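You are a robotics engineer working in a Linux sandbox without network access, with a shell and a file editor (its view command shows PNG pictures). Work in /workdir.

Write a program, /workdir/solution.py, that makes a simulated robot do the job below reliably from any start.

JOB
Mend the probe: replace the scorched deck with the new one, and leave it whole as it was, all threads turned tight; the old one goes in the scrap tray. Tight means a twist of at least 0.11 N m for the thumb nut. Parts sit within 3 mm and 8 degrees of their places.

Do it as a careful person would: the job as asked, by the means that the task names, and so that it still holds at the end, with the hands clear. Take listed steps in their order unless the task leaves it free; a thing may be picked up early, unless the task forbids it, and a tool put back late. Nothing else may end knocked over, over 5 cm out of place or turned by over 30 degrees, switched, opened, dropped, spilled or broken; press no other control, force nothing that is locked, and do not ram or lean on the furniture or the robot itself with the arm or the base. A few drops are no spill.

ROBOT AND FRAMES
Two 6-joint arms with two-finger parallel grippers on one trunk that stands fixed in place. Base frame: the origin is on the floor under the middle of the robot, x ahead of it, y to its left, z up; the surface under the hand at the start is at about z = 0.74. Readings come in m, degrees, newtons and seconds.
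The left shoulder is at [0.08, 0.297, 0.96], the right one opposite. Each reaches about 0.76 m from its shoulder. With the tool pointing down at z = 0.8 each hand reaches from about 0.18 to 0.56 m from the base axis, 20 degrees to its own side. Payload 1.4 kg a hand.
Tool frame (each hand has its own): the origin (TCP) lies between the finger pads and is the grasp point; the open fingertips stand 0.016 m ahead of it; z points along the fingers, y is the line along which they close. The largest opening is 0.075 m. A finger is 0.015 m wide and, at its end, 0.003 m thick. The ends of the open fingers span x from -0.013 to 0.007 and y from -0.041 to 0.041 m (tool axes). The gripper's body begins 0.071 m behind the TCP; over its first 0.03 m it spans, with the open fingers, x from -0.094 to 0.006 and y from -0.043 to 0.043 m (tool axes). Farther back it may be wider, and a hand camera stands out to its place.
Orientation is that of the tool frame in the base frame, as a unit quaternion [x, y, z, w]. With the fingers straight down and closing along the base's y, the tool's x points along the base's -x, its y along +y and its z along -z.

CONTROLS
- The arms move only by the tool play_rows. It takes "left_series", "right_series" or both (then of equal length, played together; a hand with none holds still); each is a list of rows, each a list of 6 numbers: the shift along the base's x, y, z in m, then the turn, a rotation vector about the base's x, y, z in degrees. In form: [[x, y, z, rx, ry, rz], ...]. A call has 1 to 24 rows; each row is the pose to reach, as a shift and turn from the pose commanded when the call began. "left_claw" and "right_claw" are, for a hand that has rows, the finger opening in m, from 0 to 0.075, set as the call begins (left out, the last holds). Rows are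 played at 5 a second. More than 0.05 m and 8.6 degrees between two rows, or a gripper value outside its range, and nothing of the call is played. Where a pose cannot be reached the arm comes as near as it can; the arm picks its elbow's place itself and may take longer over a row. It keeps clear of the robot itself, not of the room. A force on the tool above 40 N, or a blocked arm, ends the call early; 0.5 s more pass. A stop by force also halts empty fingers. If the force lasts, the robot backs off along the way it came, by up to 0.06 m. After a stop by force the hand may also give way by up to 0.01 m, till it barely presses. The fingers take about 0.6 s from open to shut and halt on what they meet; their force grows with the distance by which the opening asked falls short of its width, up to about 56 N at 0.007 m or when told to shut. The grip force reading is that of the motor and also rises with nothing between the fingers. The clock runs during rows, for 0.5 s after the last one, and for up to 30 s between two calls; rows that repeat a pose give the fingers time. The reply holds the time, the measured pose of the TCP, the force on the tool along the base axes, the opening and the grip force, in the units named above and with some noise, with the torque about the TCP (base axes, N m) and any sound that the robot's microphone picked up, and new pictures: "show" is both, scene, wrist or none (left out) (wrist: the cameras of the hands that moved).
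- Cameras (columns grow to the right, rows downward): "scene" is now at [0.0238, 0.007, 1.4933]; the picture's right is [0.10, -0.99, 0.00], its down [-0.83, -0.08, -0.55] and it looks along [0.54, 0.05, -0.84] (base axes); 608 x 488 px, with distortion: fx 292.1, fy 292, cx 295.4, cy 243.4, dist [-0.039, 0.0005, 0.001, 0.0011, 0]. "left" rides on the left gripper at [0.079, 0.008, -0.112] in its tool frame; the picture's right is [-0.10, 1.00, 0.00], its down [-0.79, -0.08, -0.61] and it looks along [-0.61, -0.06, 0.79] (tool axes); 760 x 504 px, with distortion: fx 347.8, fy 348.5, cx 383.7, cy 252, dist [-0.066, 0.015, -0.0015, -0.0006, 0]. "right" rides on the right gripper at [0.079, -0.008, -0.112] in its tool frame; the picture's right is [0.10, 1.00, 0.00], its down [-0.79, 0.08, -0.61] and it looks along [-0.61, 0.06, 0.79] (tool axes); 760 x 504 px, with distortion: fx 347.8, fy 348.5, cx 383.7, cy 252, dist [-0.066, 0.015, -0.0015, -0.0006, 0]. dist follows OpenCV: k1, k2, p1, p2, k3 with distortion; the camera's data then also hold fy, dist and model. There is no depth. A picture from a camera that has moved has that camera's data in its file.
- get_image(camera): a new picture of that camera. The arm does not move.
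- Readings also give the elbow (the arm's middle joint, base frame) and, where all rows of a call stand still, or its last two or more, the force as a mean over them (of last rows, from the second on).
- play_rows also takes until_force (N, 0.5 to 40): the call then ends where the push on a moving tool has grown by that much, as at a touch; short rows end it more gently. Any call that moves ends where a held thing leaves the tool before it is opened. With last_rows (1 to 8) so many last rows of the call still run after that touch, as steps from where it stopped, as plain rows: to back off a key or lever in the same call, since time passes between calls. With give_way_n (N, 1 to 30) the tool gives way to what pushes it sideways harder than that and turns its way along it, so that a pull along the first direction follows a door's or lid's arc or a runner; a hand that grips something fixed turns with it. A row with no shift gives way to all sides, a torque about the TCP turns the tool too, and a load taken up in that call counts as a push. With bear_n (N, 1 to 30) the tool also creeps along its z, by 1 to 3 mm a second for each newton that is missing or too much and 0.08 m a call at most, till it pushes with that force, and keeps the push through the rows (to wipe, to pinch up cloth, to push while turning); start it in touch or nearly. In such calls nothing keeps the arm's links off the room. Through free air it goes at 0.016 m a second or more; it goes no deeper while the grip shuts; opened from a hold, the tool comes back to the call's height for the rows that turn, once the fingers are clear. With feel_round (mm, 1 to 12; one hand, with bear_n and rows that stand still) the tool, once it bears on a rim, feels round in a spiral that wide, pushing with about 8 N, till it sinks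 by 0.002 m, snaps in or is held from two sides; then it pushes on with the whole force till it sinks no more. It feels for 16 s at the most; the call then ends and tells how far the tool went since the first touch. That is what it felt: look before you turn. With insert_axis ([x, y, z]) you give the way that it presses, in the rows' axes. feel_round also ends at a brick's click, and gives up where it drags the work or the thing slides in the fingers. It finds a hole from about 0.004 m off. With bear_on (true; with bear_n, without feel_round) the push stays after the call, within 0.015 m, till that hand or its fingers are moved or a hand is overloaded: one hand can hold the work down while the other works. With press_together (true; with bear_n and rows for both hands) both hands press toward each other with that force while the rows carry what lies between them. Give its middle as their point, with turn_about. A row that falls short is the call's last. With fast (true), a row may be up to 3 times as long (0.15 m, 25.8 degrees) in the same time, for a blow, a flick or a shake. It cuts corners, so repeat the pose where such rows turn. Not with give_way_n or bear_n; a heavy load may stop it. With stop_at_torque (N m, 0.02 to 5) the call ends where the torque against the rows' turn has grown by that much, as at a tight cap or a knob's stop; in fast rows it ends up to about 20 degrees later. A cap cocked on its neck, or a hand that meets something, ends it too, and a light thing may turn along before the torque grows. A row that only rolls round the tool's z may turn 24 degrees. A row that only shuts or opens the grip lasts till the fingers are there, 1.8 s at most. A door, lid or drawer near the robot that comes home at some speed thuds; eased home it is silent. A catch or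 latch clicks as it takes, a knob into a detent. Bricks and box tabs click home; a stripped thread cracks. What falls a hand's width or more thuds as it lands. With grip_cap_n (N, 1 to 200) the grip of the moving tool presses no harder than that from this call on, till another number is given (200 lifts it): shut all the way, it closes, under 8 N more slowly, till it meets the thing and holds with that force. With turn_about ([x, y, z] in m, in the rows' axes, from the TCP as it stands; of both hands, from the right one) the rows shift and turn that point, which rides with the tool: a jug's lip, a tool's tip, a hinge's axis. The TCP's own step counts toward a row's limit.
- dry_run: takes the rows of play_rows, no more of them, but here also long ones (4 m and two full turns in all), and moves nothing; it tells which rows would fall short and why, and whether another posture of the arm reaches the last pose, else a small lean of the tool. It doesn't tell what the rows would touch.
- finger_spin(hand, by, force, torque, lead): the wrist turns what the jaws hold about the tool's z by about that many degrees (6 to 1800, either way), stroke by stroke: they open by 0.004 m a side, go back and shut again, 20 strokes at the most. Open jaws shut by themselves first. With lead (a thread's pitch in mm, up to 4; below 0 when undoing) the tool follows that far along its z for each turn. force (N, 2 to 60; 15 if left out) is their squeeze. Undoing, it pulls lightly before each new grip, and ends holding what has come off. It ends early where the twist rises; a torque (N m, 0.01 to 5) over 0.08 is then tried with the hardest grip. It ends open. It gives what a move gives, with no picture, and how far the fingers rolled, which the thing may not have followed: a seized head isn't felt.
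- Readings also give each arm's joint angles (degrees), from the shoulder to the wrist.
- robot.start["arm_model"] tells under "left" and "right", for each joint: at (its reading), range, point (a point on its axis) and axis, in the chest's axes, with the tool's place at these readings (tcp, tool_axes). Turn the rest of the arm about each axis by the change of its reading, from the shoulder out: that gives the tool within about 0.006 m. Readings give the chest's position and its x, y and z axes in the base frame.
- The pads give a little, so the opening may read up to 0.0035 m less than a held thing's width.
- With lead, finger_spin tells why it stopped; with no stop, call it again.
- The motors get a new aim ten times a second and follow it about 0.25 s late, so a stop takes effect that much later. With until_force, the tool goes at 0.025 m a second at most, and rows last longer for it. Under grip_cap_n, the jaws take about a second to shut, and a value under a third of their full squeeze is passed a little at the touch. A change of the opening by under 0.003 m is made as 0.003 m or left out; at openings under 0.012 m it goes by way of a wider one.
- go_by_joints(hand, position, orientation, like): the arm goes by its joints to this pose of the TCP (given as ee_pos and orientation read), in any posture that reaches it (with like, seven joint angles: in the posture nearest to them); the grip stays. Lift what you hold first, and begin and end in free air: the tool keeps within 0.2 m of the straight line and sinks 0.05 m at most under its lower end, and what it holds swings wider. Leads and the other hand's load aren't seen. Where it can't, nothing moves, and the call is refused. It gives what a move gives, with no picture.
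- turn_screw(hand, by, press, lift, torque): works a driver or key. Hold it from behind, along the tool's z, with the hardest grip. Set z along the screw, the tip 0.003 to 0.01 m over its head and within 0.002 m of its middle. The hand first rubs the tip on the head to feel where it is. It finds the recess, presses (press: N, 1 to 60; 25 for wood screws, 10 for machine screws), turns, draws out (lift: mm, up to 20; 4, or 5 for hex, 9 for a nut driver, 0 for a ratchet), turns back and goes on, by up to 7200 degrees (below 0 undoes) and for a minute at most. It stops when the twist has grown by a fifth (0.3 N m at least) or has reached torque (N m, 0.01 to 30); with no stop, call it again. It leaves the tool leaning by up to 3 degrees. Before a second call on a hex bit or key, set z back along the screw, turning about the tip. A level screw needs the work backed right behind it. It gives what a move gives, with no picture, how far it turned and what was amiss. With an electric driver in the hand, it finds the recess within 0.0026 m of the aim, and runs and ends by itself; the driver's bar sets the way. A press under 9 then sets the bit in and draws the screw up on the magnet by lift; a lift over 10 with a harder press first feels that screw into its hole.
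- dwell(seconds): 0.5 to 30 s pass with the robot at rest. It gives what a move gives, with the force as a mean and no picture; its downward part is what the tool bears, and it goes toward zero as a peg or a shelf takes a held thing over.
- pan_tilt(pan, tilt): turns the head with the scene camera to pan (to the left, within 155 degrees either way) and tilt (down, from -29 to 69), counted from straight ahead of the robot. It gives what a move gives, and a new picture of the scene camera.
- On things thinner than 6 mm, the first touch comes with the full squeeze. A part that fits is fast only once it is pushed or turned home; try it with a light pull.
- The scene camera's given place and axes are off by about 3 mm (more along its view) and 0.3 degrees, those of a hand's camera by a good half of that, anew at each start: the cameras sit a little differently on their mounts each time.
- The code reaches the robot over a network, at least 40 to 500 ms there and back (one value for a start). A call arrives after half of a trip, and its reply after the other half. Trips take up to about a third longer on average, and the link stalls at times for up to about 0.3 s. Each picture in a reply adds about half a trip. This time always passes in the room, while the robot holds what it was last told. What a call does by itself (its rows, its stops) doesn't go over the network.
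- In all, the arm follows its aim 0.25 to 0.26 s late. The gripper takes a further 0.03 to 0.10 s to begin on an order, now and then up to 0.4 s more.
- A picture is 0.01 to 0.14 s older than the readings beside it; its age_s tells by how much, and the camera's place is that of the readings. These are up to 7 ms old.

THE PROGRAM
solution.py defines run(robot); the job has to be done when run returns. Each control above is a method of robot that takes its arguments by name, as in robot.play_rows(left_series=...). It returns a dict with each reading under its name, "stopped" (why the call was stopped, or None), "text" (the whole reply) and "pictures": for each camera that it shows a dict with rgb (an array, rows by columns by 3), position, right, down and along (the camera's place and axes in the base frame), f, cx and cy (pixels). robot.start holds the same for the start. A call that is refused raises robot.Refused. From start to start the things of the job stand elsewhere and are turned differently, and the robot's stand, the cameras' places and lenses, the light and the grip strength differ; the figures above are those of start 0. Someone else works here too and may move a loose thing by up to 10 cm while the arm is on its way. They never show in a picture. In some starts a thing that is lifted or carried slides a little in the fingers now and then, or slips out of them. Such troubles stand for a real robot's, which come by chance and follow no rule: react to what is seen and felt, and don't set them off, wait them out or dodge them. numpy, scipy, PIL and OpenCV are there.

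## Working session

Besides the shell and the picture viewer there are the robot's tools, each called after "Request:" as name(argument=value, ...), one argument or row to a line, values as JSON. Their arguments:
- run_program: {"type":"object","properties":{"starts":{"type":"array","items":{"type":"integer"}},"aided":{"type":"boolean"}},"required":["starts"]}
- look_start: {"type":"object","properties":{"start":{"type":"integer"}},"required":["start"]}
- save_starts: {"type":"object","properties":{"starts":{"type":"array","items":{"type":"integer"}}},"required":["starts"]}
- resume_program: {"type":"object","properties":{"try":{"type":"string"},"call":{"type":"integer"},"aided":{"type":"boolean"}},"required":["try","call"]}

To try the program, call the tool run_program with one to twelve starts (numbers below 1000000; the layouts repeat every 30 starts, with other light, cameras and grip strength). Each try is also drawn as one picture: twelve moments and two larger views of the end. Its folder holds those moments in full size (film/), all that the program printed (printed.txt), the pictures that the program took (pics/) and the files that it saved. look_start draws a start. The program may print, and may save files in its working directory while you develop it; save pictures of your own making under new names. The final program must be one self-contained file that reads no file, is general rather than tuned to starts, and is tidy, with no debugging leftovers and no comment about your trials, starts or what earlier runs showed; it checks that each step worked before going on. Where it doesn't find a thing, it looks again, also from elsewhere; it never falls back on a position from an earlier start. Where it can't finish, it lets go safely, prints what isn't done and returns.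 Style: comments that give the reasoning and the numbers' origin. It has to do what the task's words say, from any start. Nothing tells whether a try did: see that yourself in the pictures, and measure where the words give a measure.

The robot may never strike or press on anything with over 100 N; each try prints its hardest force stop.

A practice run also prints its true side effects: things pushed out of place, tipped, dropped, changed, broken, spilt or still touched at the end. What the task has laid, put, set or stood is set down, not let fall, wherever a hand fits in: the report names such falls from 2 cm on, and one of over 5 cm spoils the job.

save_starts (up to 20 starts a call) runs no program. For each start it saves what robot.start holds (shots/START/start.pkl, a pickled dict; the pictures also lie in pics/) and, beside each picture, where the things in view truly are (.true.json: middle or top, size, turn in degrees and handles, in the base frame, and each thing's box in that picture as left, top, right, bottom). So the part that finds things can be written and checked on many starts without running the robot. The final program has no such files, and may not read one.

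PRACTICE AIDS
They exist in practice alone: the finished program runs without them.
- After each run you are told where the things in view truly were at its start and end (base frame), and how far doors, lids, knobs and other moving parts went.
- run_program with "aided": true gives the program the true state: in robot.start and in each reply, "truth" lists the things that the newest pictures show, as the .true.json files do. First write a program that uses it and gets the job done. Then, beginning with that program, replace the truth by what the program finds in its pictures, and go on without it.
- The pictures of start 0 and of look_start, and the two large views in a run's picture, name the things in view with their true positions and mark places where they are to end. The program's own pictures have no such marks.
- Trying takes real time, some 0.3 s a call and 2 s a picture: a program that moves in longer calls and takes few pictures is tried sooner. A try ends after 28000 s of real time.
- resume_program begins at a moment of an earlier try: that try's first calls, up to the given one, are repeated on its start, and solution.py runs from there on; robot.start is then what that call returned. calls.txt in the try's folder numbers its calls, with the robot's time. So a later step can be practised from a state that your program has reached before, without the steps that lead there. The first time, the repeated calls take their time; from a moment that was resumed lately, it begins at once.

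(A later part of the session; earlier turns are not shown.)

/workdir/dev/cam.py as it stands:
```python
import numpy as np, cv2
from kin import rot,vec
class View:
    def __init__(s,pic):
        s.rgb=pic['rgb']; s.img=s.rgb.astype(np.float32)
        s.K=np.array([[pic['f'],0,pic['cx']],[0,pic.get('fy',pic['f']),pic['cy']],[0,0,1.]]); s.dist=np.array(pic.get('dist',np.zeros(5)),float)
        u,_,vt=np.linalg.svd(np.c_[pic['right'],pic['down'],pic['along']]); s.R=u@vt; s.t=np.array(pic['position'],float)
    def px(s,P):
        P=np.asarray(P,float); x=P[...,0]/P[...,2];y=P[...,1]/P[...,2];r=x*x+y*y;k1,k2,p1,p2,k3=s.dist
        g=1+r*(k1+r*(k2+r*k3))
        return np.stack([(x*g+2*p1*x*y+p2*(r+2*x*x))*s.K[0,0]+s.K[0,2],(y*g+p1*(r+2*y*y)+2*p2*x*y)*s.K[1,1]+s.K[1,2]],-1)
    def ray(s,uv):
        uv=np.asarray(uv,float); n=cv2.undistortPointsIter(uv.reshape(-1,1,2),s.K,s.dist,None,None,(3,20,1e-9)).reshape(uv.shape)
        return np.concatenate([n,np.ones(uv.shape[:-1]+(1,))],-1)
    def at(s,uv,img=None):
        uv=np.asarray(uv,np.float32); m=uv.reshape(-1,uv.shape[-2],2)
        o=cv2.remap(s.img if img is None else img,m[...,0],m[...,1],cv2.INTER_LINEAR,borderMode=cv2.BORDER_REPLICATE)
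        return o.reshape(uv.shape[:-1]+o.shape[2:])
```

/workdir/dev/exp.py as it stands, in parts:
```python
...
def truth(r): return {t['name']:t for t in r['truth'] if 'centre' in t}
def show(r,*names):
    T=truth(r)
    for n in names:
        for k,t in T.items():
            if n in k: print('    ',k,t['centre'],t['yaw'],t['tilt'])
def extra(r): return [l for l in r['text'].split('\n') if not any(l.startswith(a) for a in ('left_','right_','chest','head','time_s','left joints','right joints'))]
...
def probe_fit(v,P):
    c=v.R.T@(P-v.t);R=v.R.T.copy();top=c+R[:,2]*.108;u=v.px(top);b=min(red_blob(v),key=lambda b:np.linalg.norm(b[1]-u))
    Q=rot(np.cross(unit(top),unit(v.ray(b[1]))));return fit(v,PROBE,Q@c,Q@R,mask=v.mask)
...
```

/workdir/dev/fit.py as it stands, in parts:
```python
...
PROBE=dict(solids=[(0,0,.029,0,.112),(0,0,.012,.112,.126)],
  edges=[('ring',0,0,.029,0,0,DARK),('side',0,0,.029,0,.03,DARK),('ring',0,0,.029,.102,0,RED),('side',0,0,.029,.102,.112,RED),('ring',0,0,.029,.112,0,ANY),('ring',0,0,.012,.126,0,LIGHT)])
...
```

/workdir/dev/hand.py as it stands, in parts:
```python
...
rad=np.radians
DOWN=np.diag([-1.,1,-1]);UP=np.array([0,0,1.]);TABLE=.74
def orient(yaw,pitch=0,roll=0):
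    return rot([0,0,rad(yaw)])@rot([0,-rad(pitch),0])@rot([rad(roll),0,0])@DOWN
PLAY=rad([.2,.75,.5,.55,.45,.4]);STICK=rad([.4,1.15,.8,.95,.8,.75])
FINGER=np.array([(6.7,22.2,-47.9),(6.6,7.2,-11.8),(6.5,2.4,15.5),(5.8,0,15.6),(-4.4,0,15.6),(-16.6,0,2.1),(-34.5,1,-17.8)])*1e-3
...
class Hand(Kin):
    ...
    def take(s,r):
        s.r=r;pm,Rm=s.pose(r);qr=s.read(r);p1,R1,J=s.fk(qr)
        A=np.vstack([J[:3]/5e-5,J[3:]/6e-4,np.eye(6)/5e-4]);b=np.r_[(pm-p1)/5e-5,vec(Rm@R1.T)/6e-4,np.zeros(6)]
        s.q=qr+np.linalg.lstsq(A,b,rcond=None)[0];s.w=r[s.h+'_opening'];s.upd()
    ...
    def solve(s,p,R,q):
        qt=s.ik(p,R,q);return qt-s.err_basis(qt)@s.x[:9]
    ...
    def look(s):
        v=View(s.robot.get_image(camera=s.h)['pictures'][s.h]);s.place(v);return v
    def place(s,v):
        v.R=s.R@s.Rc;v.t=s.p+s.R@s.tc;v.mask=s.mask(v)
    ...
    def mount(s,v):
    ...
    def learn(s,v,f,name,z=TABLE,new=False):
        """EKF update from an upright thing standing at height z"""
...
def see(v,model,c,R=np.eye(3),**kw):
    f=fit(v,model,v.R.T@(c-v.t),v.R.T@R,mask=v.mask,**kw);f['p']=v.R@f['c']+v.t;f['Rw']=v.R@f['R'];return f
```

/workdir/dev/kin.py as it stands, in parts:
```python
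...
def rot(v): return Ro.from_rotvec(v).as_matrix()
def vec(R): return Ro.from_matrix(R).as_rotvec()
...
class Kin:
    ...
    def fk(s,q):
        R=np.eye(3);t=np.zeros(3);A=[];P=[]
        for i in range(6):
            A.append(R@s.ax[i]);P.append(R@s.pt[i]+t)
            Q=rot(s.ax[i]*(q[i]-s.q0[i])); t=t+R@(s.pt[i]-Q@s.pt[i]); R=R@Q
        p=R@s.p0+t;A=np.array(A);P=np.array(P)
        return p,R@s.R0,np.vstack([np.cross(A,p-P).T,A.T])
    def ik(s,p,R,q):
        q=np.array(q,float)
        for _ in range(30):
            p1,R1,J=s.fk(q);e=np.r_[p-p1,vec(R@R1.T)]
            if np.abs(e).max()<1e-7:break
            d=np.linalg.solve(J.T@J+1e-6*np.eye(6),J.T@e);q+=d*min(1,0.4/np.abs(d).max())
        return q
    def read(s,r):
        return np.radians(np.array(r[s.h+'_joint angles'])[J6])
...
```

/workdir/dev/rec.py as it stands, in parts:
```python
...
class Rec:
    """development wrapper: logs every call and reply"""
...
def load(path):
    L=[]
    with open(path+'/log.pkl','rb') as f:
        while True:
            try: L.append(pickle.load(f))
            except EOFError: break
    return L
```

```bash
cd /workdir && cat dev/hand.py dev/exp.py dev/rec.py solution.py
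```

```text
import numpy as np, cv2
from kin import *
from cam import View
from fit import *
rad=np.radians
DOWN=np.diag([-1.,1,-1]);UP=np.array([0,0,1.]);TABLE=.74
def orient(yaw,pitch=0,roll=0):
    return rot([0,0,rad(yaw)])@rot([0,-rad(pitch),0])@rot([rad(roll),0,0])@DOWN
PLAY=rad([.2,.75,.5,.55,.45,.4]);STICK=rad([.4,1.15,.8,.95,.8,.75])
FINGER=np.array([(6.7,22.2,-47.9),(6.6,7.2,-11.8),(6.5,2.4,15.5),(5.8,0,15.6),(-4.4,0,15.6),(-16.6,0,2.1),(-34.5,1,-17.8)])*1e-3
def skew(v): return np.array([[0,-v[2],v[1]],[v[2],0,-v[0]],[-v[1],v[0],0]])
class Hand(Kin):
    def __init__(s,robot,h):
        Kin.__init__(s,robot.start,h);s.robot=robot;s.lag=np.zeros(6);s.x=np.zeros(9)
        s.P=np.diag(rad([1.5,1,1,1.5,1.5,2,.3,.3,.7])**2);s.marks={}
        s.take(robot.start);v=View(robot.start['pictures'][h]);p,R,_=s.fk(s.q);s.Rc=R.T@v.R;s.tc=R.T@(v.t-p)
    def err_basis(s,q):
        J=s.fk(q)[2];B=np.zeros((6,9));B[:,:6]=np.eye(6);B[1:4,6:]=np.diag(J[2,1:4]/.3);return B
    def take(s,r):
        s.r=r;pm,Rm=s.pose(r);qr=s.read(r);p1,R1,J=s.fk(qr)
        A=np.vstack([J[:3]/5e-5,J[3:]/6e-4,np.eye(6)/5e-4]);b=np.r_[(pm-p1)/5e-5,vec(Rm@R1.T)/6e-4,np.zeros(6)]
        s.q=qr+np.linalg.lstsq(A,b,rcond=None)[0];s.w=r[s.h+'_opening'];s.upd()
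    def upd(s):
        s.qt=s.q+s.err_basis(s.q)@s.x[:9];s.p,s.R,s.J=s.fk(s.qt)
    def solve(s,p,R,q):
        qt=s.ik(p,R,q);return qt-s.err_basis(qt)@s.x[:9]
    def ok(s,p,R,margin=3):
        q=s.solve(p,R,s.q);m=rad(margin)
        return np.linalg.norm(s.fk(q+s.err_basis(q)@s.x[:9])[0]-p)<1e-3 and (q>s.rng[:,0]+m).all() and (q<s.rng[:,1]-m).all() and q[2]>rad(15)
    def play(s,qs,**kw):
        pc,Rc,_=s.fk(s.q+s.lag);rows=[]
        for q in qs:
            p1,R1,_=s.fk(q);rows.append([*map(float,p1-pc),*map(float,np.degrees(vec(R1@Rc.T)))])
        if 'claw' in kw: kw[s.h+'_claw']=kw.pop('claw')
        r=s.robot.play_rows(**{s.h+'_series':rows},**kw);s.take(r);s.over=qs[-1]-s.q
        s.lag=s.over if not r['stopped'] and 'out of reach' not in r['text'] else np.zeros(6)
        return r
    def go(s,p,R=None,step=.025,hold=0,**kw):
        R=s.R if R is None else R;p=np.array(p,float)
        w=vec(R@s.R.T);n=int(max(np.linalg.norm(p-s.p)/step,np.linalg.norm(w)/rad(5.5)))+1
        if n>23-hold:
            s.go(s.p+(p-s.p)*.5,rot(w*.5)@s.R,step);return s.go(p,R,step,hold,**kw)
        q=s.q;lag=s.lag.copy();qs=[]
        for i in range(1,n+1):
            q1=s.solve(s.p+(p-s.p)*i/n,rot(w*i/n)@s.R,q);dq=q1-q;q=q1
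            lag=np.clip(dq*n/rad(.3),-1,1)*PLAY;qs.append(q+lag)
        r=s.play(qs+[qs[-1]]*hold,**kw);s.err=p-s.p;return r
    def claw(s,w,n=4,**kw):
        return s.play([s.q+s.lag]*n,claw=w,**kw)
    def call(s,name,**kw):
        r=getattr(s.robot,name)(**kw);s.take(r);s.lag=np.zeros(6);return r
    def look(s):
        v=View(s.robot.get_image(camera=s.h)['pictures'][s.h]);s.place(v);return v
    def place(s,v):
        v.R=s.R@s.Rc;v.t=s.p+s.R@s.tc;v.mask=s.mask(v)
    def mask(s,v):
        m=np.zeros(v.rgb.shape[:2],np.uint8)
        for sg in (1,-1):
            M=(np.vstack([FINGER,[(.007,.03,-.062),(.007,.002,-.062),(-.07,.002,-.06)]])+[0,s.w/2,0])*[1,sg,1]
            uv=v.px((M-s.tc)@s.Rc);cv2.fillPoly(m,[np.round(uv[[7,0,1,2,3,4,5,6,9,8]]).astype(np.int32)],1)
        m[345:]=1
        return cv2.dilate(m,np.ones((7,7),np.uint8)).astype(np.float32)
    def mount(s,v):
        tc0=s.tc.copy()
        for L in (16,5,3):
            P=[];T=[]
            for sg in (1,-1):
                M=(FINGER+[0,s.w/2,0])*[1,sg,1]
                for i,n in enumerate((20,20,4,8,12,20)):
                    f=(np.arange(n)+.5)/n;P.append(M[i]+f[:,None]*(M[i+1]-M[i]));T.append(np.tile(unit(M[i+1]-M[i])*sg,(n,1)))
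            X=(np.vstack(P)-s.tc)@s.Rc;uv=v.px(X);t=unit(v.px(X+1e-4*np.vstack(T)@s.Rc)-uv);n=np.c_[-t[:,1],t[:,0]]
            g=-np.stack([((v.px(X+1e-5*e@s.Rc)-uv)*n).sum(1)/1e-5 for e in np.eye(3)],1)
            ss,e=search(v,uv,n,L,np.tile(DARK,(len(uv),1)));W=np.eye(3)/.003**2
            x=consensus(g,ss,e,W,tc0-s.tc,600);x,r,w,b,H=refine(g,ss,e,x,W,tc0-s.tc,(1.5,1,.7));s.tc=s.tc+x
        return np.mean((np.abs(r)<.8)&(b>3)),s.tc-tc0
    def learn(s,v,f,name,z=TABLE,new=False):
        """EKF update from an upright thing standing at height z"""
        c=v.R@f['c']+v.t;a=v.R@f['R'][:,2]
        if name not in s.marks:
            s.marks[name]=len(s.x);s.x=np.r_[s.x,0,0];s.P=np.pad(s.P,(0,2));new=True
        k=s.marks[name]
        if new: s.x[k:k+2]=c[:2];s.P[k:k+2]=0;s.P[:,k:k+2]=0;s.P[k,k]=s.P[k+1,k+1]=.02**2
        T=np.kron(np.eye(2),v.R);C=T@np.linalg.inv(f['H']/9+np.diag([1/.05**2]*3+[1/.3**2]*3))@T.T
        G=np.vstack([s.J[:3]-skew(c-s.p)@s.J[3:],s.J[3:]])[:5]
        e=np.r_[np.r_[s.x[k:k+2],z]-c,np.cross(a,UP)[:2]]
        H=np.zeros((5,len(s.x)));H[:,:9]=G@s.err_basis(s.q);H[:2,k:k+2]=-np.eye(2)
        N=C[:5,:5]+G@np.diag(rad([.1,.07,.05,.06,.1,.12])**2)@G.T+np.diag([3e-4**2,3e-4**2,8e-4**2,rad(.1)**2,rad(.1)**2])
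        S=H@s.P@H.T+N;Kg=s.P@H.T@np.linalg.inv(S);s.x=s.x+Kg@e;s.P=s.P-Kg@S@Kg.T;s.upd();s.place(v)
        s.chi=e@np.linalg.solve(S,e)
        return v.R@f['c']+v.t
def see(v,model,c,R=np.eye(3),**kw):
    f=fit(v,model,v.R.T@(c-v.t),v.R.T@R,mask=v.mask,**kw);f['p']=v.R@f['c']+v.t;f['Rw']=v.R@f['R'];return f
import sys,pickle
from rec import Rec
from hand import *
np.set_printoptions(precision=2,suppress=True,linewidth=180)
def truth(r): return {t['name']:t for t in r['truth'] if 'centre' in t}
def show(r,*names):
    T=truth(r)
    for n in names:
        for k,t in T.items():
            if n in k: print('    ',k,t['centre'],t['yaw'],t['tilt'])
def extra(r): return [l for l in r['text'].split('\n') if not any(l.startswith(a) for a in ('left_','right_','chest','head','time_s','left joints','right joints'))]
def state(H): print('    t %.0f'%H.r['time_s'],H.p*1e3,'w',H.w,'F',H.r[H.h+'_force'],H.r[H.h+'_ft_torque'],'grip',H.r[H.h+'_grasp_force'],H.r['stopped'],extra(H.r))
def probe_fit(v,P):
    c=v.R.T@(P-v.t);R=v.R.T.copy();top=c+R[:,2]*.108;u=v.px(top);b=min(red_blob(v),key=lambda b:np.linalg.norm(b[1]-u))
    Q=rot(np.cross(unit(top),unit(v.ray(b[1]))));return fit(v,PROBE,Q@c,Q@R,mask=v.mask)
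def begin(robot):
    robot=Rec(robot);P=np.array(truth(robot.start)['probe base']['centre']);P[2]=TABLE
    L=Hand(robot,'left');R=Hand(robot,'right');R.go([.3,-.3,1.0],orient(0))
    L.go(P+[-.05,0,.19],orient(0));v=L.look();print('mount',L.mount(v));L.place(v)
    for d,yaw in (([-.05,0,.19],0),([-.02,.03,.18],-60),([-.03,-.02,.18],35),([-.01,0,.165],0)):
        L.go(P+d,orient(yaw));v=L.look();f=probe_fit(v,P);P=L.learn(v,f,'probe');print(f['good'],P*1e3,L.chi,np.degrees(L.x[:9]))
    P[2]=TABLE
    return robot,L,R,P
def centre(L,P,z,R,n=3,tol=.001):
    for i in range(n):
        L.go(P+[0,0,z],R,step=.01)
        if np.linalg.norm(L.err[:2])<tol and abs(L.err[2])<.002: break
def spin_rows(deg,dz=0):
    n=int(abs(deg)/8)+1
    return [[0,0,dz*(i+1)/n,0,0,deg*(i+1)/n] for i in range(n)]
import pickle, time, numpy as np
class Rec:
    """development wrapper: logs every call and reply"""
    def __init__(s, robot):
        s._r=robot; s.start=robot.start; s.Refused=robot.Refused; s.log=[]; s._add('start',{},robot.start)
    def _add(s,n,kw,r):
        d={k:v for k,v in r.items() if k!='pictures'}
        d['wall']=time.time();d['pictures']={c:{a:b for a,b in p.items()} for c,p in r.get('pictures',{}).items()}
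        with open('log.pkl','ab') as f: pickle.dump((n,kw,d),f)
    def __getattr__(s,n):
        f=getattr(s._r,n)
        def g(**kw):
            r=f(**kw); s._add(n,kw,r); return r
        return g
def load(path):
    L=[]
    with open(path+'/log.pkl','rb') as f:
        while True:
            try: L.append(pickle.load(f))
            except EOFError: break
    return L
import sys; sys.path.insert(0,'/workdir/dev')
from exp import *
def run(robot):
    robot=Rec(robot)
    K=Kin(robot.start,'left');p,R=K.pose(robot.start);qc=[K.ik(p,R,K.read(robot.start))]
    def play(qs,**kw):
        p0,R0,_=K.fk(qc[0]);rows=[]
        for q in qs:
            p1,R1,_=K.fk(q);rows.append([*map(float,p1-p0),*map(float,np.degrees(vec(R1@R0.T)))])
        qc[0]=qs[-1].copy();return robot.play_rows(left_series=rows,**kw)
    def to(q,n,**kw): return play([qc[0]+(q-qc[0])*k/n for k in range(1,n+1)]+[q]*3,**kw)
    rng=np.random.default_rng(0)
    for p,yaw in (([.36,.3,.79],0),([.42,.3,.79],60),([.32,.28,.79],-60)):
        q1=K.ik(np.array(p),orient(yaw),qc[0]);to(q1,18,left_claw=0.)
        for dz in (.03,.04,.05,.06):
            q2=K.ik(np.array(p)-[0,0,dz],orient(yaw),q1);r=to(q2,4);print(dz,r['left_ee_pos'],r['left_force'],r['left_ft_torque'],extra(r))
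        for i in range(14):
            r=to(q2+rad(rng.uniform(-1,1,6)*[1,.5,.5,2,3,3]),2);print(r['left_ee_pos'],r['left_force'],r['left_ft_torque'],extra(r))
        to(q1,6)
```

View /workdir/start0/pics/000_scene.png

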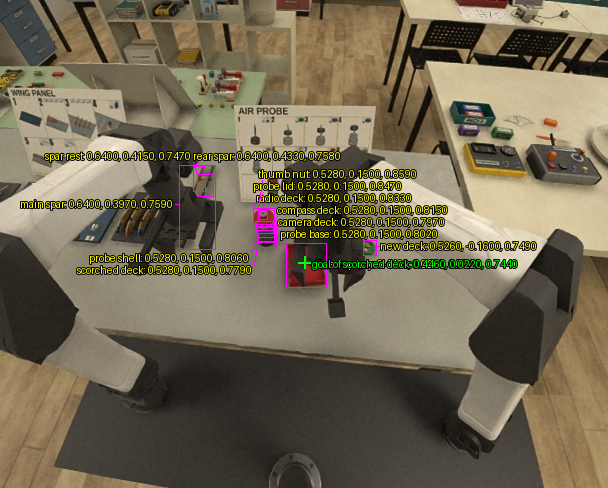

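```bash
cd /workdir && cat tab.py && python -c "
import json,glob
print(open(glob.glob('shots/26/pics/*scene.true.json')[0]).read()[:5000])" ; ls runs/004_start0/pics runs/008_start26/pics runs/009_start26 runs/009_start26/pics
```

```text
import json,glob,pickle,sys
def truth(s):
    T={}
    for c in ('scene','left','right'):
        try: d=json.load(open(f'shots/{s}/pics/000_{c}.true.json'))
        except Exception as e: continue
        for t in d['things']:
            if 'centre' in t: T[t['name']]=t
    return T
if __name__=='__main__':
  for s in range(40):
    T=truth(s)
    g=lambda n:(T[n]['centre'][:2],T[n]['yaw']) if n in T else None
    order=[n.split()[0] for n,t in sorted(T.items(),key=lambda x:x[1]['centre'][2]) if 'deck' in n and n!='new deck']
    other=[(n,t['centre'][:2]) for n,t in T.items() if not any(k in n for k in ('deck','probe','nut','tray','spar','rib'))]
    print(s,'P',g('probe base'),'N',g('new deck'),'T',g('scrap tray'),order,g('main spar'),other)
{"time_s": 0.0, "things": [{"name": "probe base", "centre": [0.373, 0.215, 0.802], "size": [0.058, 0.058, 0.124], "yaw": -48.0, "tilt": 0, "foot_top_z": [0.74, 0.864], "box": [263, 213, 286, 249]}, {"name": "new deck", "centre": [0.322, 0.053, 0.749], "size": [0.05, 0.05, 0.018], "yaw": -10.0, "tilt": 0, "foot_top_z": [0.74, 0.758], "box": [317, 265, 337, 285]}, {"name": "camera deck", "centre": [0.373, 0.215, 0.797], "size": [0.05, 0.05, 0.018], "yaw": -48.0, "tilt": 0, "foot_top_z": [0.788, 0.806], "box": [264, 228, 284, 238]}, {"name": "compass deck", "centre": [0.373, 0.215, 0.815], "size": [0.05, 0.05, 0.018], "yaw": -48.0, "tilt": 0, "foot_top_z": [0.806, 0.824], "box": [264, 226, 283, 235]}, {"name": "radio deck", "centre": [0.373, 0.215, 0.833], "size": [0.05, 0.05, 0.018], "yaw": -48.0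, "tilt": 0, "foot_top_z": [0.824, 0.842], "box": [264, 224, 283, 231]}, {"name": "probe shell", "centre": [0.373, 0.215, 0.806], "size": [0.058, 0.058, 0.072], "yaw": -48.0, "tilt": 0, "foot_top_z": [0.77, 0.842], "box": [260, 220, 286, 243]}, {"name": "probe lid", "centre": [0.373, 0.215, 0.847], "size": [0.058, 0.058, 0.01], "yaw": -48.0, "tilt": 0, "foot_top_z": [0.842, 0.852], "box": [260, 206, 285, 229]}, {"name": "thumb nut", "centre": [0.373, 0.215, 0.859], "size": [0.024, 0.024, 0.014], "yaw": -48.0, "tilt": 0, "foot_top_z": [0.852, 0.866], "box": [267, 209, 277, 220]}, {"name": "scorched deck", "centre": [0.373, 0.215, 0.779], "size": [0.05, 0.05, 0.018], "yaw": -48.0, "tilt": 0, "foot_top_z": [0.77, 0.788], "box": [264, 232, 284, 242]}, {"name": "scrap tray", "top": [0.55, 0.01, 0.744], "size": [0.122, 0.092], "yaw": -90.0}, {"name": "scrap tray", "centre": [0.55, 0.01, 0.752], "size": [0.13, 0.1, 0.025], "yaw": -90.0, "tilt": 0, "foot_top_z": [0.74, 0.765], "box": [340, 196, 358, 222]}, {"name": "main spar", "centre": [0.54, 0.497, 0.759], "size": [0.36, 0.008, 0.018], "yaw": 0.0, "tilt": 0, "foot_top_z": [0.75, 0.768], "box": [181, 122, 238, 207]}, {"name": "rear spar", "centre": [0.54, 0.533, 0.758], "size": [0.36, 0.006, 0.017], "yaw": 0.0, "tilt": 0, "foot_top_z": [0.75, 0.767]}, {"name": "spar rest", "centre": [0.54, 0.515, 0.747], "size": [0.264, 0.056, 0.014], "yaw": 0.0, "tilt": 0, "foot_top_z": [0.74, 0.754]}, {"name": "servo rib", "centre": [0.468, 0.594, 0.761], "size": [0.036, 0.166, 0.026], "yaw": -90.0, "tilt": 0, "foot_top_z": [0.748, 0.774], "box": [148, 150, 181, 190]}]}
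runs/004_start0/pics:
000_left.json
000_left.png
000_right.json
000_right.png
000_scene.json
000_scene.png
001_scene.json
001_scene.png
002_left.json
002_left.png
002_scene.json
002_scene.png
003_left.json
003_left.png
004_left.json
004_left.png
005_left.json
005_left.png
006_left.json
006_left.png
008_left.json
008_left.png
009_left.json
009_left.png
010_left.json
010_left.png
011_left.json
011_left.png
013_left.json
013_left.png
014_right.json
014_right.png
015_right.json
015_right.png

runs/008_start26/pics:
000_left.json
000_left.png
000_right.json
000_right.png
000_scene.json
000_scene.png
003_left.json
003_left.png
006_left.json
006_left.png
008_left.json
008_left.png
011_left.json
011_left.png
013_left.json
013_left.png
017_left.json
017_left.png
019_left.json
019_left.png
021_left.json
021_left.png
023_left.json
023_left.png
025_left.json
025_left.png
027_left.json
027_left.png
030_left.json
030_left.png
030_scene.json
030_scene.png
033_left.json
033_left.png
033_scene.json
033_scene.png
036_left.json
036_left.png
036_scene.json
036_scene.png
039_left.json
039_left.png
039_scene.json
039_scene.png
042_left.json
042_left.png

runs/009_start26:
calls.txt
film
film.png
log.pkl
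pics
printed.txt
solution.py

runs/009_start26/pics:
000_left.json
000_left.png
000_right.json
000_right.png
000_scene.json
000_scene.png
003_left.json
003_left.png
006_left.json
006_left.png
008_left.json
008_left.png
011_left.json
011_left.png
013_left.json
013_left.png
017_left.json
017_left.png
021_left.json
021_left.png
024_left.json
024_left.png
025_left.json
025_left.png
026_left.json
026_left.png
032_left.json
032_left.png
036_left.json
036_left.png
039_left.json
039_left.png
040_left.json
040_left.png
041_left.json
041_left.png
047_left.json
047_left.png
051_left.json
051_left.png
054_left.json
054_left.png
055_left.json
055_left.png
057_left.json
057_left.png
062_left.json
062_left.png
066_left.json
066_left.png
069_left.json
069_left.png
070_left.json
070_left.png
072_left.json
072_left.png
077_left.json
077_left.png
081_left.json
081_left.png
082_left.json
082_left.png
084_left.json
084_left.png
085_left.json
085_left.png
090_left.json
090_left.png
095_left.json
095_left.png
096_left.json
096_left.png
097_left.json
097_left.png
099_left.json
099_left.png
104_left.json
104_left.png
108_left.json
108_left.png
109_left.json
109_left.png
110_left.json
110_left.png
112_left.json
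112_left.png
117_left.json
117_left.png
121_left.json
121_left.png
122_left.json
122_left.png
123_left.json
123_left.png
125_left.json
125_left.png
```

```bash
cd /workdir && cat mont.py && python - <<'E'
import cv2,numpy as np
fs=['003_left','006_left','009_left','011_left','014_right','015_right']
ims=[cv2.imread(f'runs/004_start0/pics/{f}.png') for f in fs]
W=np.vstack([np.hstack(ims[i:i+2]) for i in range(0,6,2)])
cv2.imwrite('pics/a.png',W)
E
```

```text
import sys
from PIL import Image
out=sys.argv[1]; cols=int(sys.argv[2]); sc=float(sys.argv[3]); fs=sys.argv[4:]
ims=[Image.open(f).convert('RGB') for f in fs]
ims=[i.resize((int(i.width*sc),int(i.height*sc)),Image.LANCZOS) for i in ims]
w=max(i.width for i in ims);h=max(i.height for i in ims)
W=Image.new('RGB',(w*cols,h*((len(ims)+cols-1)//cols)))
for k,i in enumerate(ims): W.paste(i,((k%cols)*w,(k//cols)*h))
W.save(out)
```

View /workdir/pics/a.png

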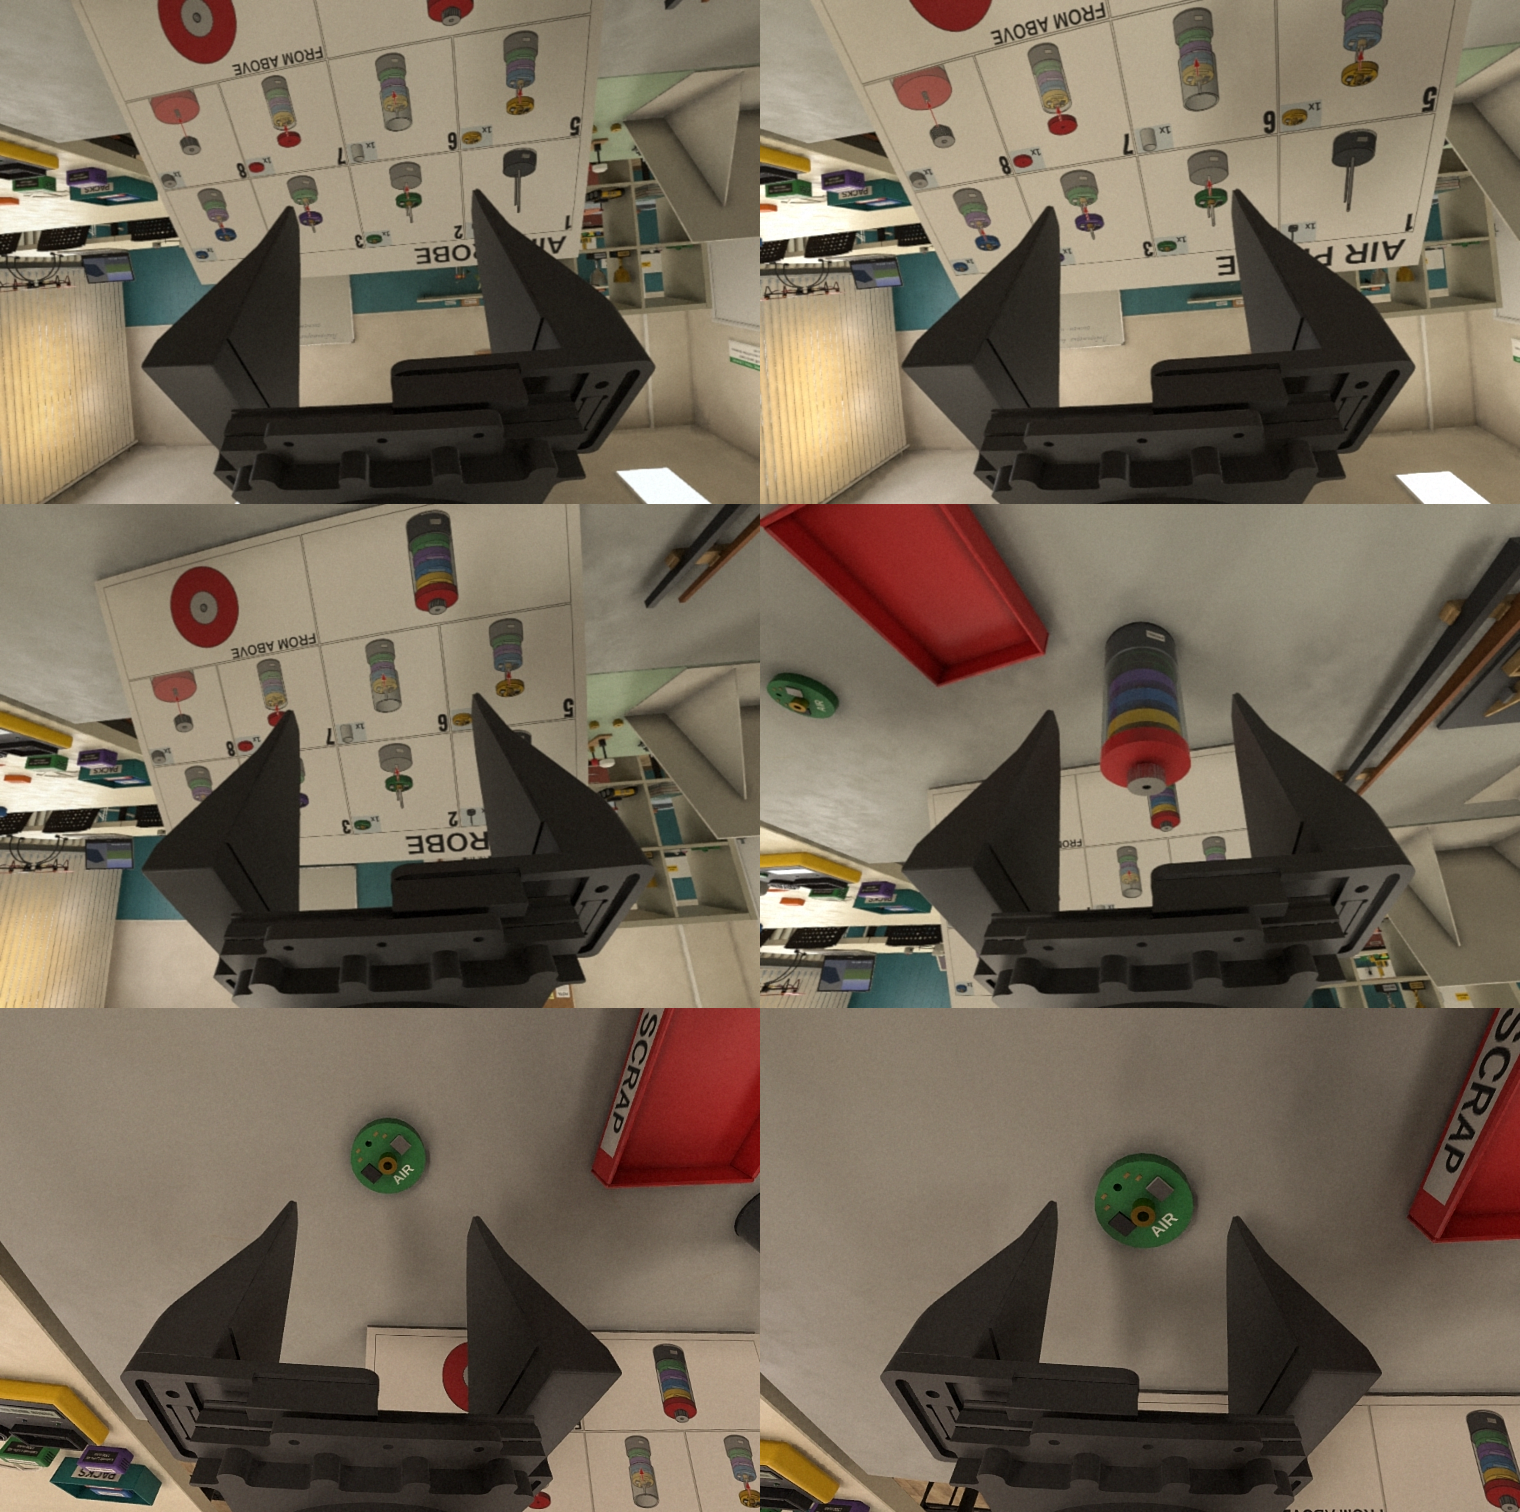

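```bash
cd /workdir && cat > /tmp/r.py <<'E'
import sys,pickle; sys.path.insert(0,'dev')
from hand import *
np.set_printoptions(precision=1,suppress=True,linewidth=180)
st=pickle.load(open('shots/26/start.pkl','rb'))
K=Kin(st,'left');print(np.degrees(K.rng).T)
q0=K.read(st)
for z in (.75,.78,.87,.92,.96):
  for r in (.15,.2,.25,.3,.35,.4,.45,.5):
    out=[]
    for yaw,pitch in ((0,0),(90,0),(0,-12),(0,15)):
        p=np.array([.06+r,.3,z]);q=K.ik(p,orient(yaw,pitch),q0);e=np.linalg.norm(K.fk(q)[0]-p)
        out.append('%-28s'%(str(np.degrees(q[1:4])) if e<1e-3 else 'x'))
    print(z,r,*out)
E
python /tmp/r.py; cat runs/009_start26/solution.py; tail -30 runs/009_start26/calls.txt | cut -c1-200
```

```text
[[-148.  -88.    2.  -88.    2. -118.]
 [ 173.  118.  175.   88.  178.  118.]]
0.75 0.15 [ 13.7 153.8  12.5]          [  7.8 162.5   9.8]          [ 24.3 142.5  25.2]          [  1.6 168.1  -4.7]         
0.75 0.2 [ 20.9 141.9  17.2]          [ 15.3 151.3  13.4]          [ 30.7 129.8  31.4]          [ 10.5 156.9  -2.4]         
0.75 0.25 [ 28.  129.3  22.7]          [ 22.3 139.5  18.2]          [ 37.6 116.2  38.2]          [ 18.2 145.1   1.7]         
0.75 0.3 [ 35.3 115.7  29. ]          [ 29.3 126.8  23.8]          [ 45.1 101.2  45.7]          [ 25.4 132.7   6.9]         
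0.75 0.35 [ 43.2 100.6  36.2]          [ 36.6 113.1  30.2]          [53.8 83.6 54.5]             [ 32.7 119.4  12.9]         
0.75 0.4 [52.2 82.9 44.8]             [44.6 97.8 37.6]             [65.1 60.9 66. ]             [ 40.5 104.8  19.7]         
0.75 0.45 [63.8 59.9 56.3]             [53.9 79.7 46.4]             x                            [49.2 88.  27.8]            
0.75 0.5 x                            [66.2 55.2 58.6]             x                            [59.9 67.  38.1]            
0.78 0.15 [  5.2 152.   22.8]          [ -2.8 160.3  22.5]          [ 17.2 141.5  33.4]          [-10.6 165.3  10.2]         
0.78 0.2 [ 14.2 140.4  25.4]          [  7.2 149.6  23.2]          [ 24.9 129.   38.1]          [  1.5 154.8   8.6]         
0.78 0.25 [ 22.5 128.   29.5]          [ 15.9 138.   26.1]          [ 32.7 115.4  43.9]          [ 11.1 143.5  10.4]         
0.78 0.3 [ 30.7 114.5  34.9]          [ 24.  125.6  30.4]          [ 40.9 100.4  50.7]          [ 19.7 131.3  14. ]         
0.78 0.35 [39.2 99.4 41.4]             [ 32.1 112.   35.9]          [50.2 82.8 59. ]             [ 27.9 118.1  19. ]         
0.78 0.4 [48.8 81.7 49.5]             [40.8 96.6 42.6]             [62.  59.8 70.2]             [ 36.4 103.5  25. ]         
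0.78 0.45 [61.  58.3 60.7]             [50.6 78.4 51. ]             x                            [45.7 86.7 32.6]            
0.78 0.5 x                            [63.5 53.4 63.1]             x                            [56.9 65.4 42.6]            
0.87 0.15 [-11.8 140.9  50.8]          [-21.6 147.5  54.1]          [  1.2 133.   57.7]          [-29.5 150.9  43.7]         
0.87 0.2 [ -0.3 130.8  49.4]          [ -9.2 138.9  50.3]          [ 11.5 121.4  59.1]          [-15.6 142.9  37.7]         
0.87 0.25 [ 10.2 119.3  50.5]          [  1.9 128.7  49.5]          [ 21.3 108.3  62.4]          [ -3.6 133.2  35.4]         
0.87 0.3 [ 20.2 106.2  53.5]          [ 12.1 117.   50.9]          [31.3 93.3 67.4]             [  7.1 122.1  35.8]         
0.87 0.35 [30.5 91.1 58.4]             [ 22.  103.8  54.2]          [42.3 75.  74.7]             [ 17.2 109.6  38.2]         
0.87 0.4 [41.8 72.5 65.6]             [32.3 88.3 59.4]             [56.8 48.9 86.3]             [27.4 95.1 42.5]            
0.87 0.45 [57.2 44.9 77.9]             [43.9 69.  67.1]             x                            [38.3 77.7 49. ]            
0.87 0.5 x                            [60.9 37.9 81.2]             x                            [52.1 53.7 59.2]            
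0.92 0.15 [-15.9 132.   64. ]          [-25.3 137.8  67.5]          [ -3.7 125.4  70.3]          [-32.3 140.5  56.8]         
0.92 0.2 [ -4.4 122.6  61.8]          [-13.4 130.1  63.3]          [  7.1 114.3  70.7]          [-19.4 133.6  50.8]         
0.92 0.25 [  6.4 111.6  62. ]          [ -2.2 120.6  61.7]          [ 17.5 101.4  73.1]          [ -7.7 124.7  47.9]         
0.92 0.3 [17.  98.7 64.3]             [  8.4 109.4  62.3]          [28.3 86.1 77.6]             [  3.3 114.2  47.5]         
0.92 0.35 [28.  83.3 68.8]             [18.9 96.2 64.9]             [40.4 66.8 84.8]             [ 13.9 101.9  49.2]         
0.92 0.4 [40.6 63.2 76.2]             [29.9 80.3 69.8]             [58.7 34.  99.3]             [24.8 87.2 53. ]            
0.92 0.45 [62.6 22.9 94.5]             [43.  59.1 77.9]             x                            [36.8 68.7 59.5]            
0.92 0.5 x                            x                            x                            [53.6 39.5 71.9]            
0.96 0.15 [-17.2 123.7  73.5]          [-26.  129.1  76.9]          [ -5.8 117.9  79.9]          [-32.3 131.4  65.9]         
0.96 0.2 [ -5.9 114.8  71.2]          [-14.7 121.9  72.8]          [  5.1 107.1  79.8]          [-20.4 125.   60.3]         
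0.96 0.25 [  4.9 104.   71.1]          [ -3.8 112.8  71. ]          [15.9 94.2 81.9]             [ -9.  116.7  57.3]         
0.96 0.3 [15.9 91.  73.1]             [  6.9 101.8  71.3]          [27.3 78.5 86.2]             [  1.9 106.5  56.6]         
0.96 0.35 [27.5 74.9 77.6]             [17.8 88.5 73.7]             [40.7 57.2 94.1]             [12.8 94.1 58.1]            
0.96 0.4 [41.6 52.3 86.1]             [29.6 71.7 78.7]             x                            [24.2 79.  61.8]            
0.96 0.45 x                            [44.6 47.2 88.2]             x                            [37.4 58.7 68.9]            
0.96 0.5 x                            x                            x                            x                           
import sys; sys.path.insert(0,'/workdir/dev')
from exp import *
def run(robot):
    robot,L,R,P=begin(robot)
    for bear in (15,15,8,3,0,0,0,0):
        L.claw(.045);L.go(P+[0,0,.16],orient(-60));v=L.look();f=see(v,PROBE,P);P=L.learn(v,f,'probe',new=True);P[2]=TABLE
        centre(L,P,.132,orient(-60))
        r=L.claw(0,grip_cap_n=200,show='wrist');print('BEAR',bear);state(L);show(r,'base','nut')
        kw=dict(bear_n=bear) if bear else {}
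        if bear:
            r=L.call('play_rows',left_series=[[0]*6]*8,**kw);state(L)
        for k in range(2):
            r=L.call('play_rows',left_series=spin_rows(60),show='wrist',**kw);state(L);show(r,'base','nut')
        r=L.claw(.045,show='wrist');state(L);show(r,'base','nut')
        L.go(L.p+[0,0,.03])
74 123.6 s play_rows
75 124.4 s play_rows
76 125.2 s play_rows
77 126.8 s play_rows
78 129.0 s play_rows
79 131.3 s play_rows
80 133.1 s play_rows
81 134.2 s play_rows
82 135.6 s play_rows
83 140.6 s play_rows
84 140.7 s get_image
85 142.2 s play_rows
86 143.0 s play_rows
87 143.8 s play_rows
88 145.4 s play_rows
89 147.6 s play_rows
90 149.9 s play_rows
91 151.9 s play_rows
92 153.0 s play_rows
93 154.4 s play_rows
94 159.4 s play_rows
95 159.5 s get_image
96 161.0 s play_rows
97 161.8 s play_rows
98 162.6 s play_rows
99 164.2 s play_rows
100 166.4 s play_rows
101 168.8 s play_rows
102 170.7 s play_rows
103 171.7 s play_rows
```

```bash
cd /workdir && cat > dev/arm2.py <<'E'
import numpy as np, cv2
from kin import *
from cam import View
from fit import *
from hand import Hand,orient,rad,DOWN,UP,TABLE,PLAY,STICK,FINGER,skew,see
STIFF=np.array([80.,80,80,10,10,10])
class Arm(Hand):
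    def __init__(s,robot,h):
        Hand.__init__(s,robot,h);s.qc=s.q.copy();s.bias=np.zeros(6);s.ff=np.zeros(6);s.push=np.zeros(6)
    def jump(s,p,R):
        q=s.solve(np.array(p,float),R,s.q);p1,R1,_=s.fk(q)
        r=s.robot.go_by_joints(hand=s.h,position=p1.tolist(),orientation=Ro.from_matrix(R1).as_quat().tolist());s.take(r);s.qc=q;s.bias[:]=0;return r
    def play(s,qs,fast=False,**kw):
        qs=[np.clip(q,s.rng[:,0]+rad(.5),s.rng[:,1]-rad(.5)) for q in qs]
        lim=2.9 if fast else .98;out=[];a=s.qc
        for q in qs:
            p0,R0,_=s.fk(a);p1,R1,_=s.fk(q);n=int(max(np.linalg.norm(p1-p0)/.05,np.linalg.norm(vec(R1@R0.T))/rad(8.6))/lim)+1
            out+=[a+(q-a)*(k+1)/n for k in range(n)];a=q
        if 'claw' in kw: kw[s.h+'_claw']=kw.pop('claw')
        if fast: kw['fast']=True
        for i in range(0,len(out),24):
            pc,Rc,_=s.fk(s.qc);rows=[]
            for q in out[i:i+24]:
                p1,R1,_=s.fk(q);rows.append([*map(float,p1-pc),*map(float,np.degrees(vec(R1@Rc.T)))])
            k=dict(kw)
            if i+24<len(out): k.pop('show',None)
            r=s.robot.play_rows(**{s.h+'_series':rows},**k);s.take(r);s.qc=q
            if r['stopped']:
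                print('STOP',r['stopped']);s.resync();break
        return r
    def resync(s):
        s.qc=s.q-(s.fk(s.q)[2].T@np.r_[s.r[s.h+'_force'],s.r[s.h+'_ft_torque']])/STIFF
    def path(s,poses,press=0,hold=0,**kw):
        q=s.q;Q=[q]
        for p,R in poses: q=s.solve(p,R,q);Q.append(q)
        Q=np.array(Q);ff=s.ff.copy();qs=[];n=len(poses)
        for i in range(1,n+1):
            dq=Q[i]-Q[i-1];ff=np.clip(ff+dq*n/rad(.3)*PLAY,-PLAY,PLAY) if i>1 else np.clip(dq*n/rad(.3),-1,1)*PLAY
            ff=np.clip(dq*n/rad(.3),-1,1)*PLAY
            qs.append(Q[i]+ff+s.fk(Q[i])[2][2]*-press/STIFF)
        s.ff=ff;r=s.play(qs+[qs[-1]]*hold,**kw);s.err=poses[-1][0]-s.p;s.aerr=np.degrees(vec(poses[-1][1]@s.R.T));return r
    def go(s,p,R=None,step=.025,turn=7,**kw):
        R=s.R if R is None else R;p=np.array(p,float)
        w=vec(R@s.R.T);n=int(max(np.linalg.norm(p-s.p)/step,np.linalg.norm(w)/rad(turn)))+1
        return s.path([(s.p+(p-s.p)*i/n,rot(w*i/n)@s.R) for i in range(1,n+1)],**kw)
    def swing(s,p0,p1,y0,y1,turn=8,**kw):
        n=int(abs(y1-y0)/turn)+1
        return s.path([(p0+(p1-p0)*i/n,orient(y0+(y1-y0)*i/n)) for i in range(1,n+1)],**kw)
    def claw(s,w,n=3,**kw):
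        return s.play([s.qc]*n,claw=w,**kw)
    def relax(s,n=2,**kw):
        return s.play([s.qc+(s.q-s.qc)*(k+1)/n for k in range(n)],**kw)
E
cat > dev/exp2.py <<'E'
import sys,pickle
from rec import Rec
from arm2 import *
from exp import truth,show,extra,state,probe_fit
def save(L,name,**kw):
    pickle.dump(dict(x=L.x,P=L.P,marks=L.marks,tc=L.tc,Rc=L.Rc,qc=L.qc,**kw),open('/workdir/dev/'+name+'.pkl','wb'))
def restore(robot,name,h='left'):
    d=pickle.load(open('/workdir/dev/'+name+'.pkl','rb'));st=pickle.load(open('/workdir/shots/%d/start.pkl'%d['start'],'rb'))
    r=robot.start;robot.start=st;L=Arm(robot,h);robot.start=r
    L.x,L.P,L.marks,L.tc,L.Rc,L.qc=[d[k] for k in ('x','P','marks','tc','Rc','qc')];L.take(r);return L,d
def begin(robot):
    robot=Rec(robot);P=np.array(truth(robot.start)['probe base']['centre']);P[2]=TABLE
    L=Arm(robot,'left');R=Arm(robot,'right');R.jump([.3,-.3,1.0],orient(0))
    L.jump(P+[-.05,0,.19],orient(0));v=L.look();print('mount',L.mount(v));L.place(v)
    for d,yaw in (([-.05,0,.19],0),([-.02,.03,.18],-70),([-.03,-.02,.18],55),([-.01,0,.165],0)):
        L.go(P+d,orient(yaw));v=L.look();f=probe_fit(v,P);P=L.learn(v,f,'probe');print(f['good'],P*1e3,L.chi,np.degrees(L.x[:9]))
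    P[2]=TABLE
    return robot,L,R,P
def centre(L,p,R,n=3,tol=.001,ztol=.0015):
    for i in range(n):
        L.go(p,R,step=.01)
        if np.linalg.norm(L.err[:2])<tol and abs(L.err[2])<ztol: break
def st(L,tag):
    print('  %-8s t %.0f'%(tag,L.r['time_s']),L.p*1e3,'w %.1f'%(L.w*1e3),'F',L.r[L.h+'_force'],L.r[L.h+'_ft_torque'],L.r['stopped'] or '',[e[:80] for e in extra(L.r) if e][:2])
E
cat > solution.py <<'E'
import sys; sys.path.insert(0,'/workdir/dev')
from exp2 import *
def run(robot):
    robot,L,R,P=begin(robot)
    a,b=-105,75
    L.claw(.04);L.go(P+[0,0,.155],orient(a))
    zn=.131
    for k in range(12):
        v=L.look();f=see(v,PROBE,P);P=L.learn(v,f,'probe',new=True);P[2]=TABLE;print('stroke',k,f['good'],P*1e3)
        centre(L,P+[0,0,zn],orient(a));L.relax()
        L.claw(0,grip_cap_n=200);p=L.p.copy();p[:2]=P[:2]
        L.go(p,orient(a),press=8,hold=2,show='wrist');st(L,'press');show(L.r,'base','nut');z0=L.p[2];p[2]=z0
        L.swing(p,p,a,b,press=8,show='wrist');st(L,'turned');show(L.r,'base','nut');dz=L.p[2]-z0
        L.relax();p=L.p.copy();L.go(p+[0,0,.004],show='wrist');st(L,'pull');show(L.r,'base','nut')
        T=truth(L.r)
        if T['thumb nut']['centre'][2]>.868 and T['probe base']['centre'][2]<.8025:
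            L.go(p+[0,0,.02],step=.004,show='wrist');show(L.r,'base','nut');break
        L.go(p,press=2,hold=1);L.relax()
        L.claw(.04);L.go(P+[0,0,.16],orient(b));L.swing(P+[0,0,.16],P+[0,0,.16],b,a,turn=20,fast=True,hold=1)
        zn=T['thumb nut']['centre'][2]-T['probe base']['centre'][2]+.802-.859+.131
    save(L,'s26a',start=26,probe=P)
E
```

```text
(no output)
```

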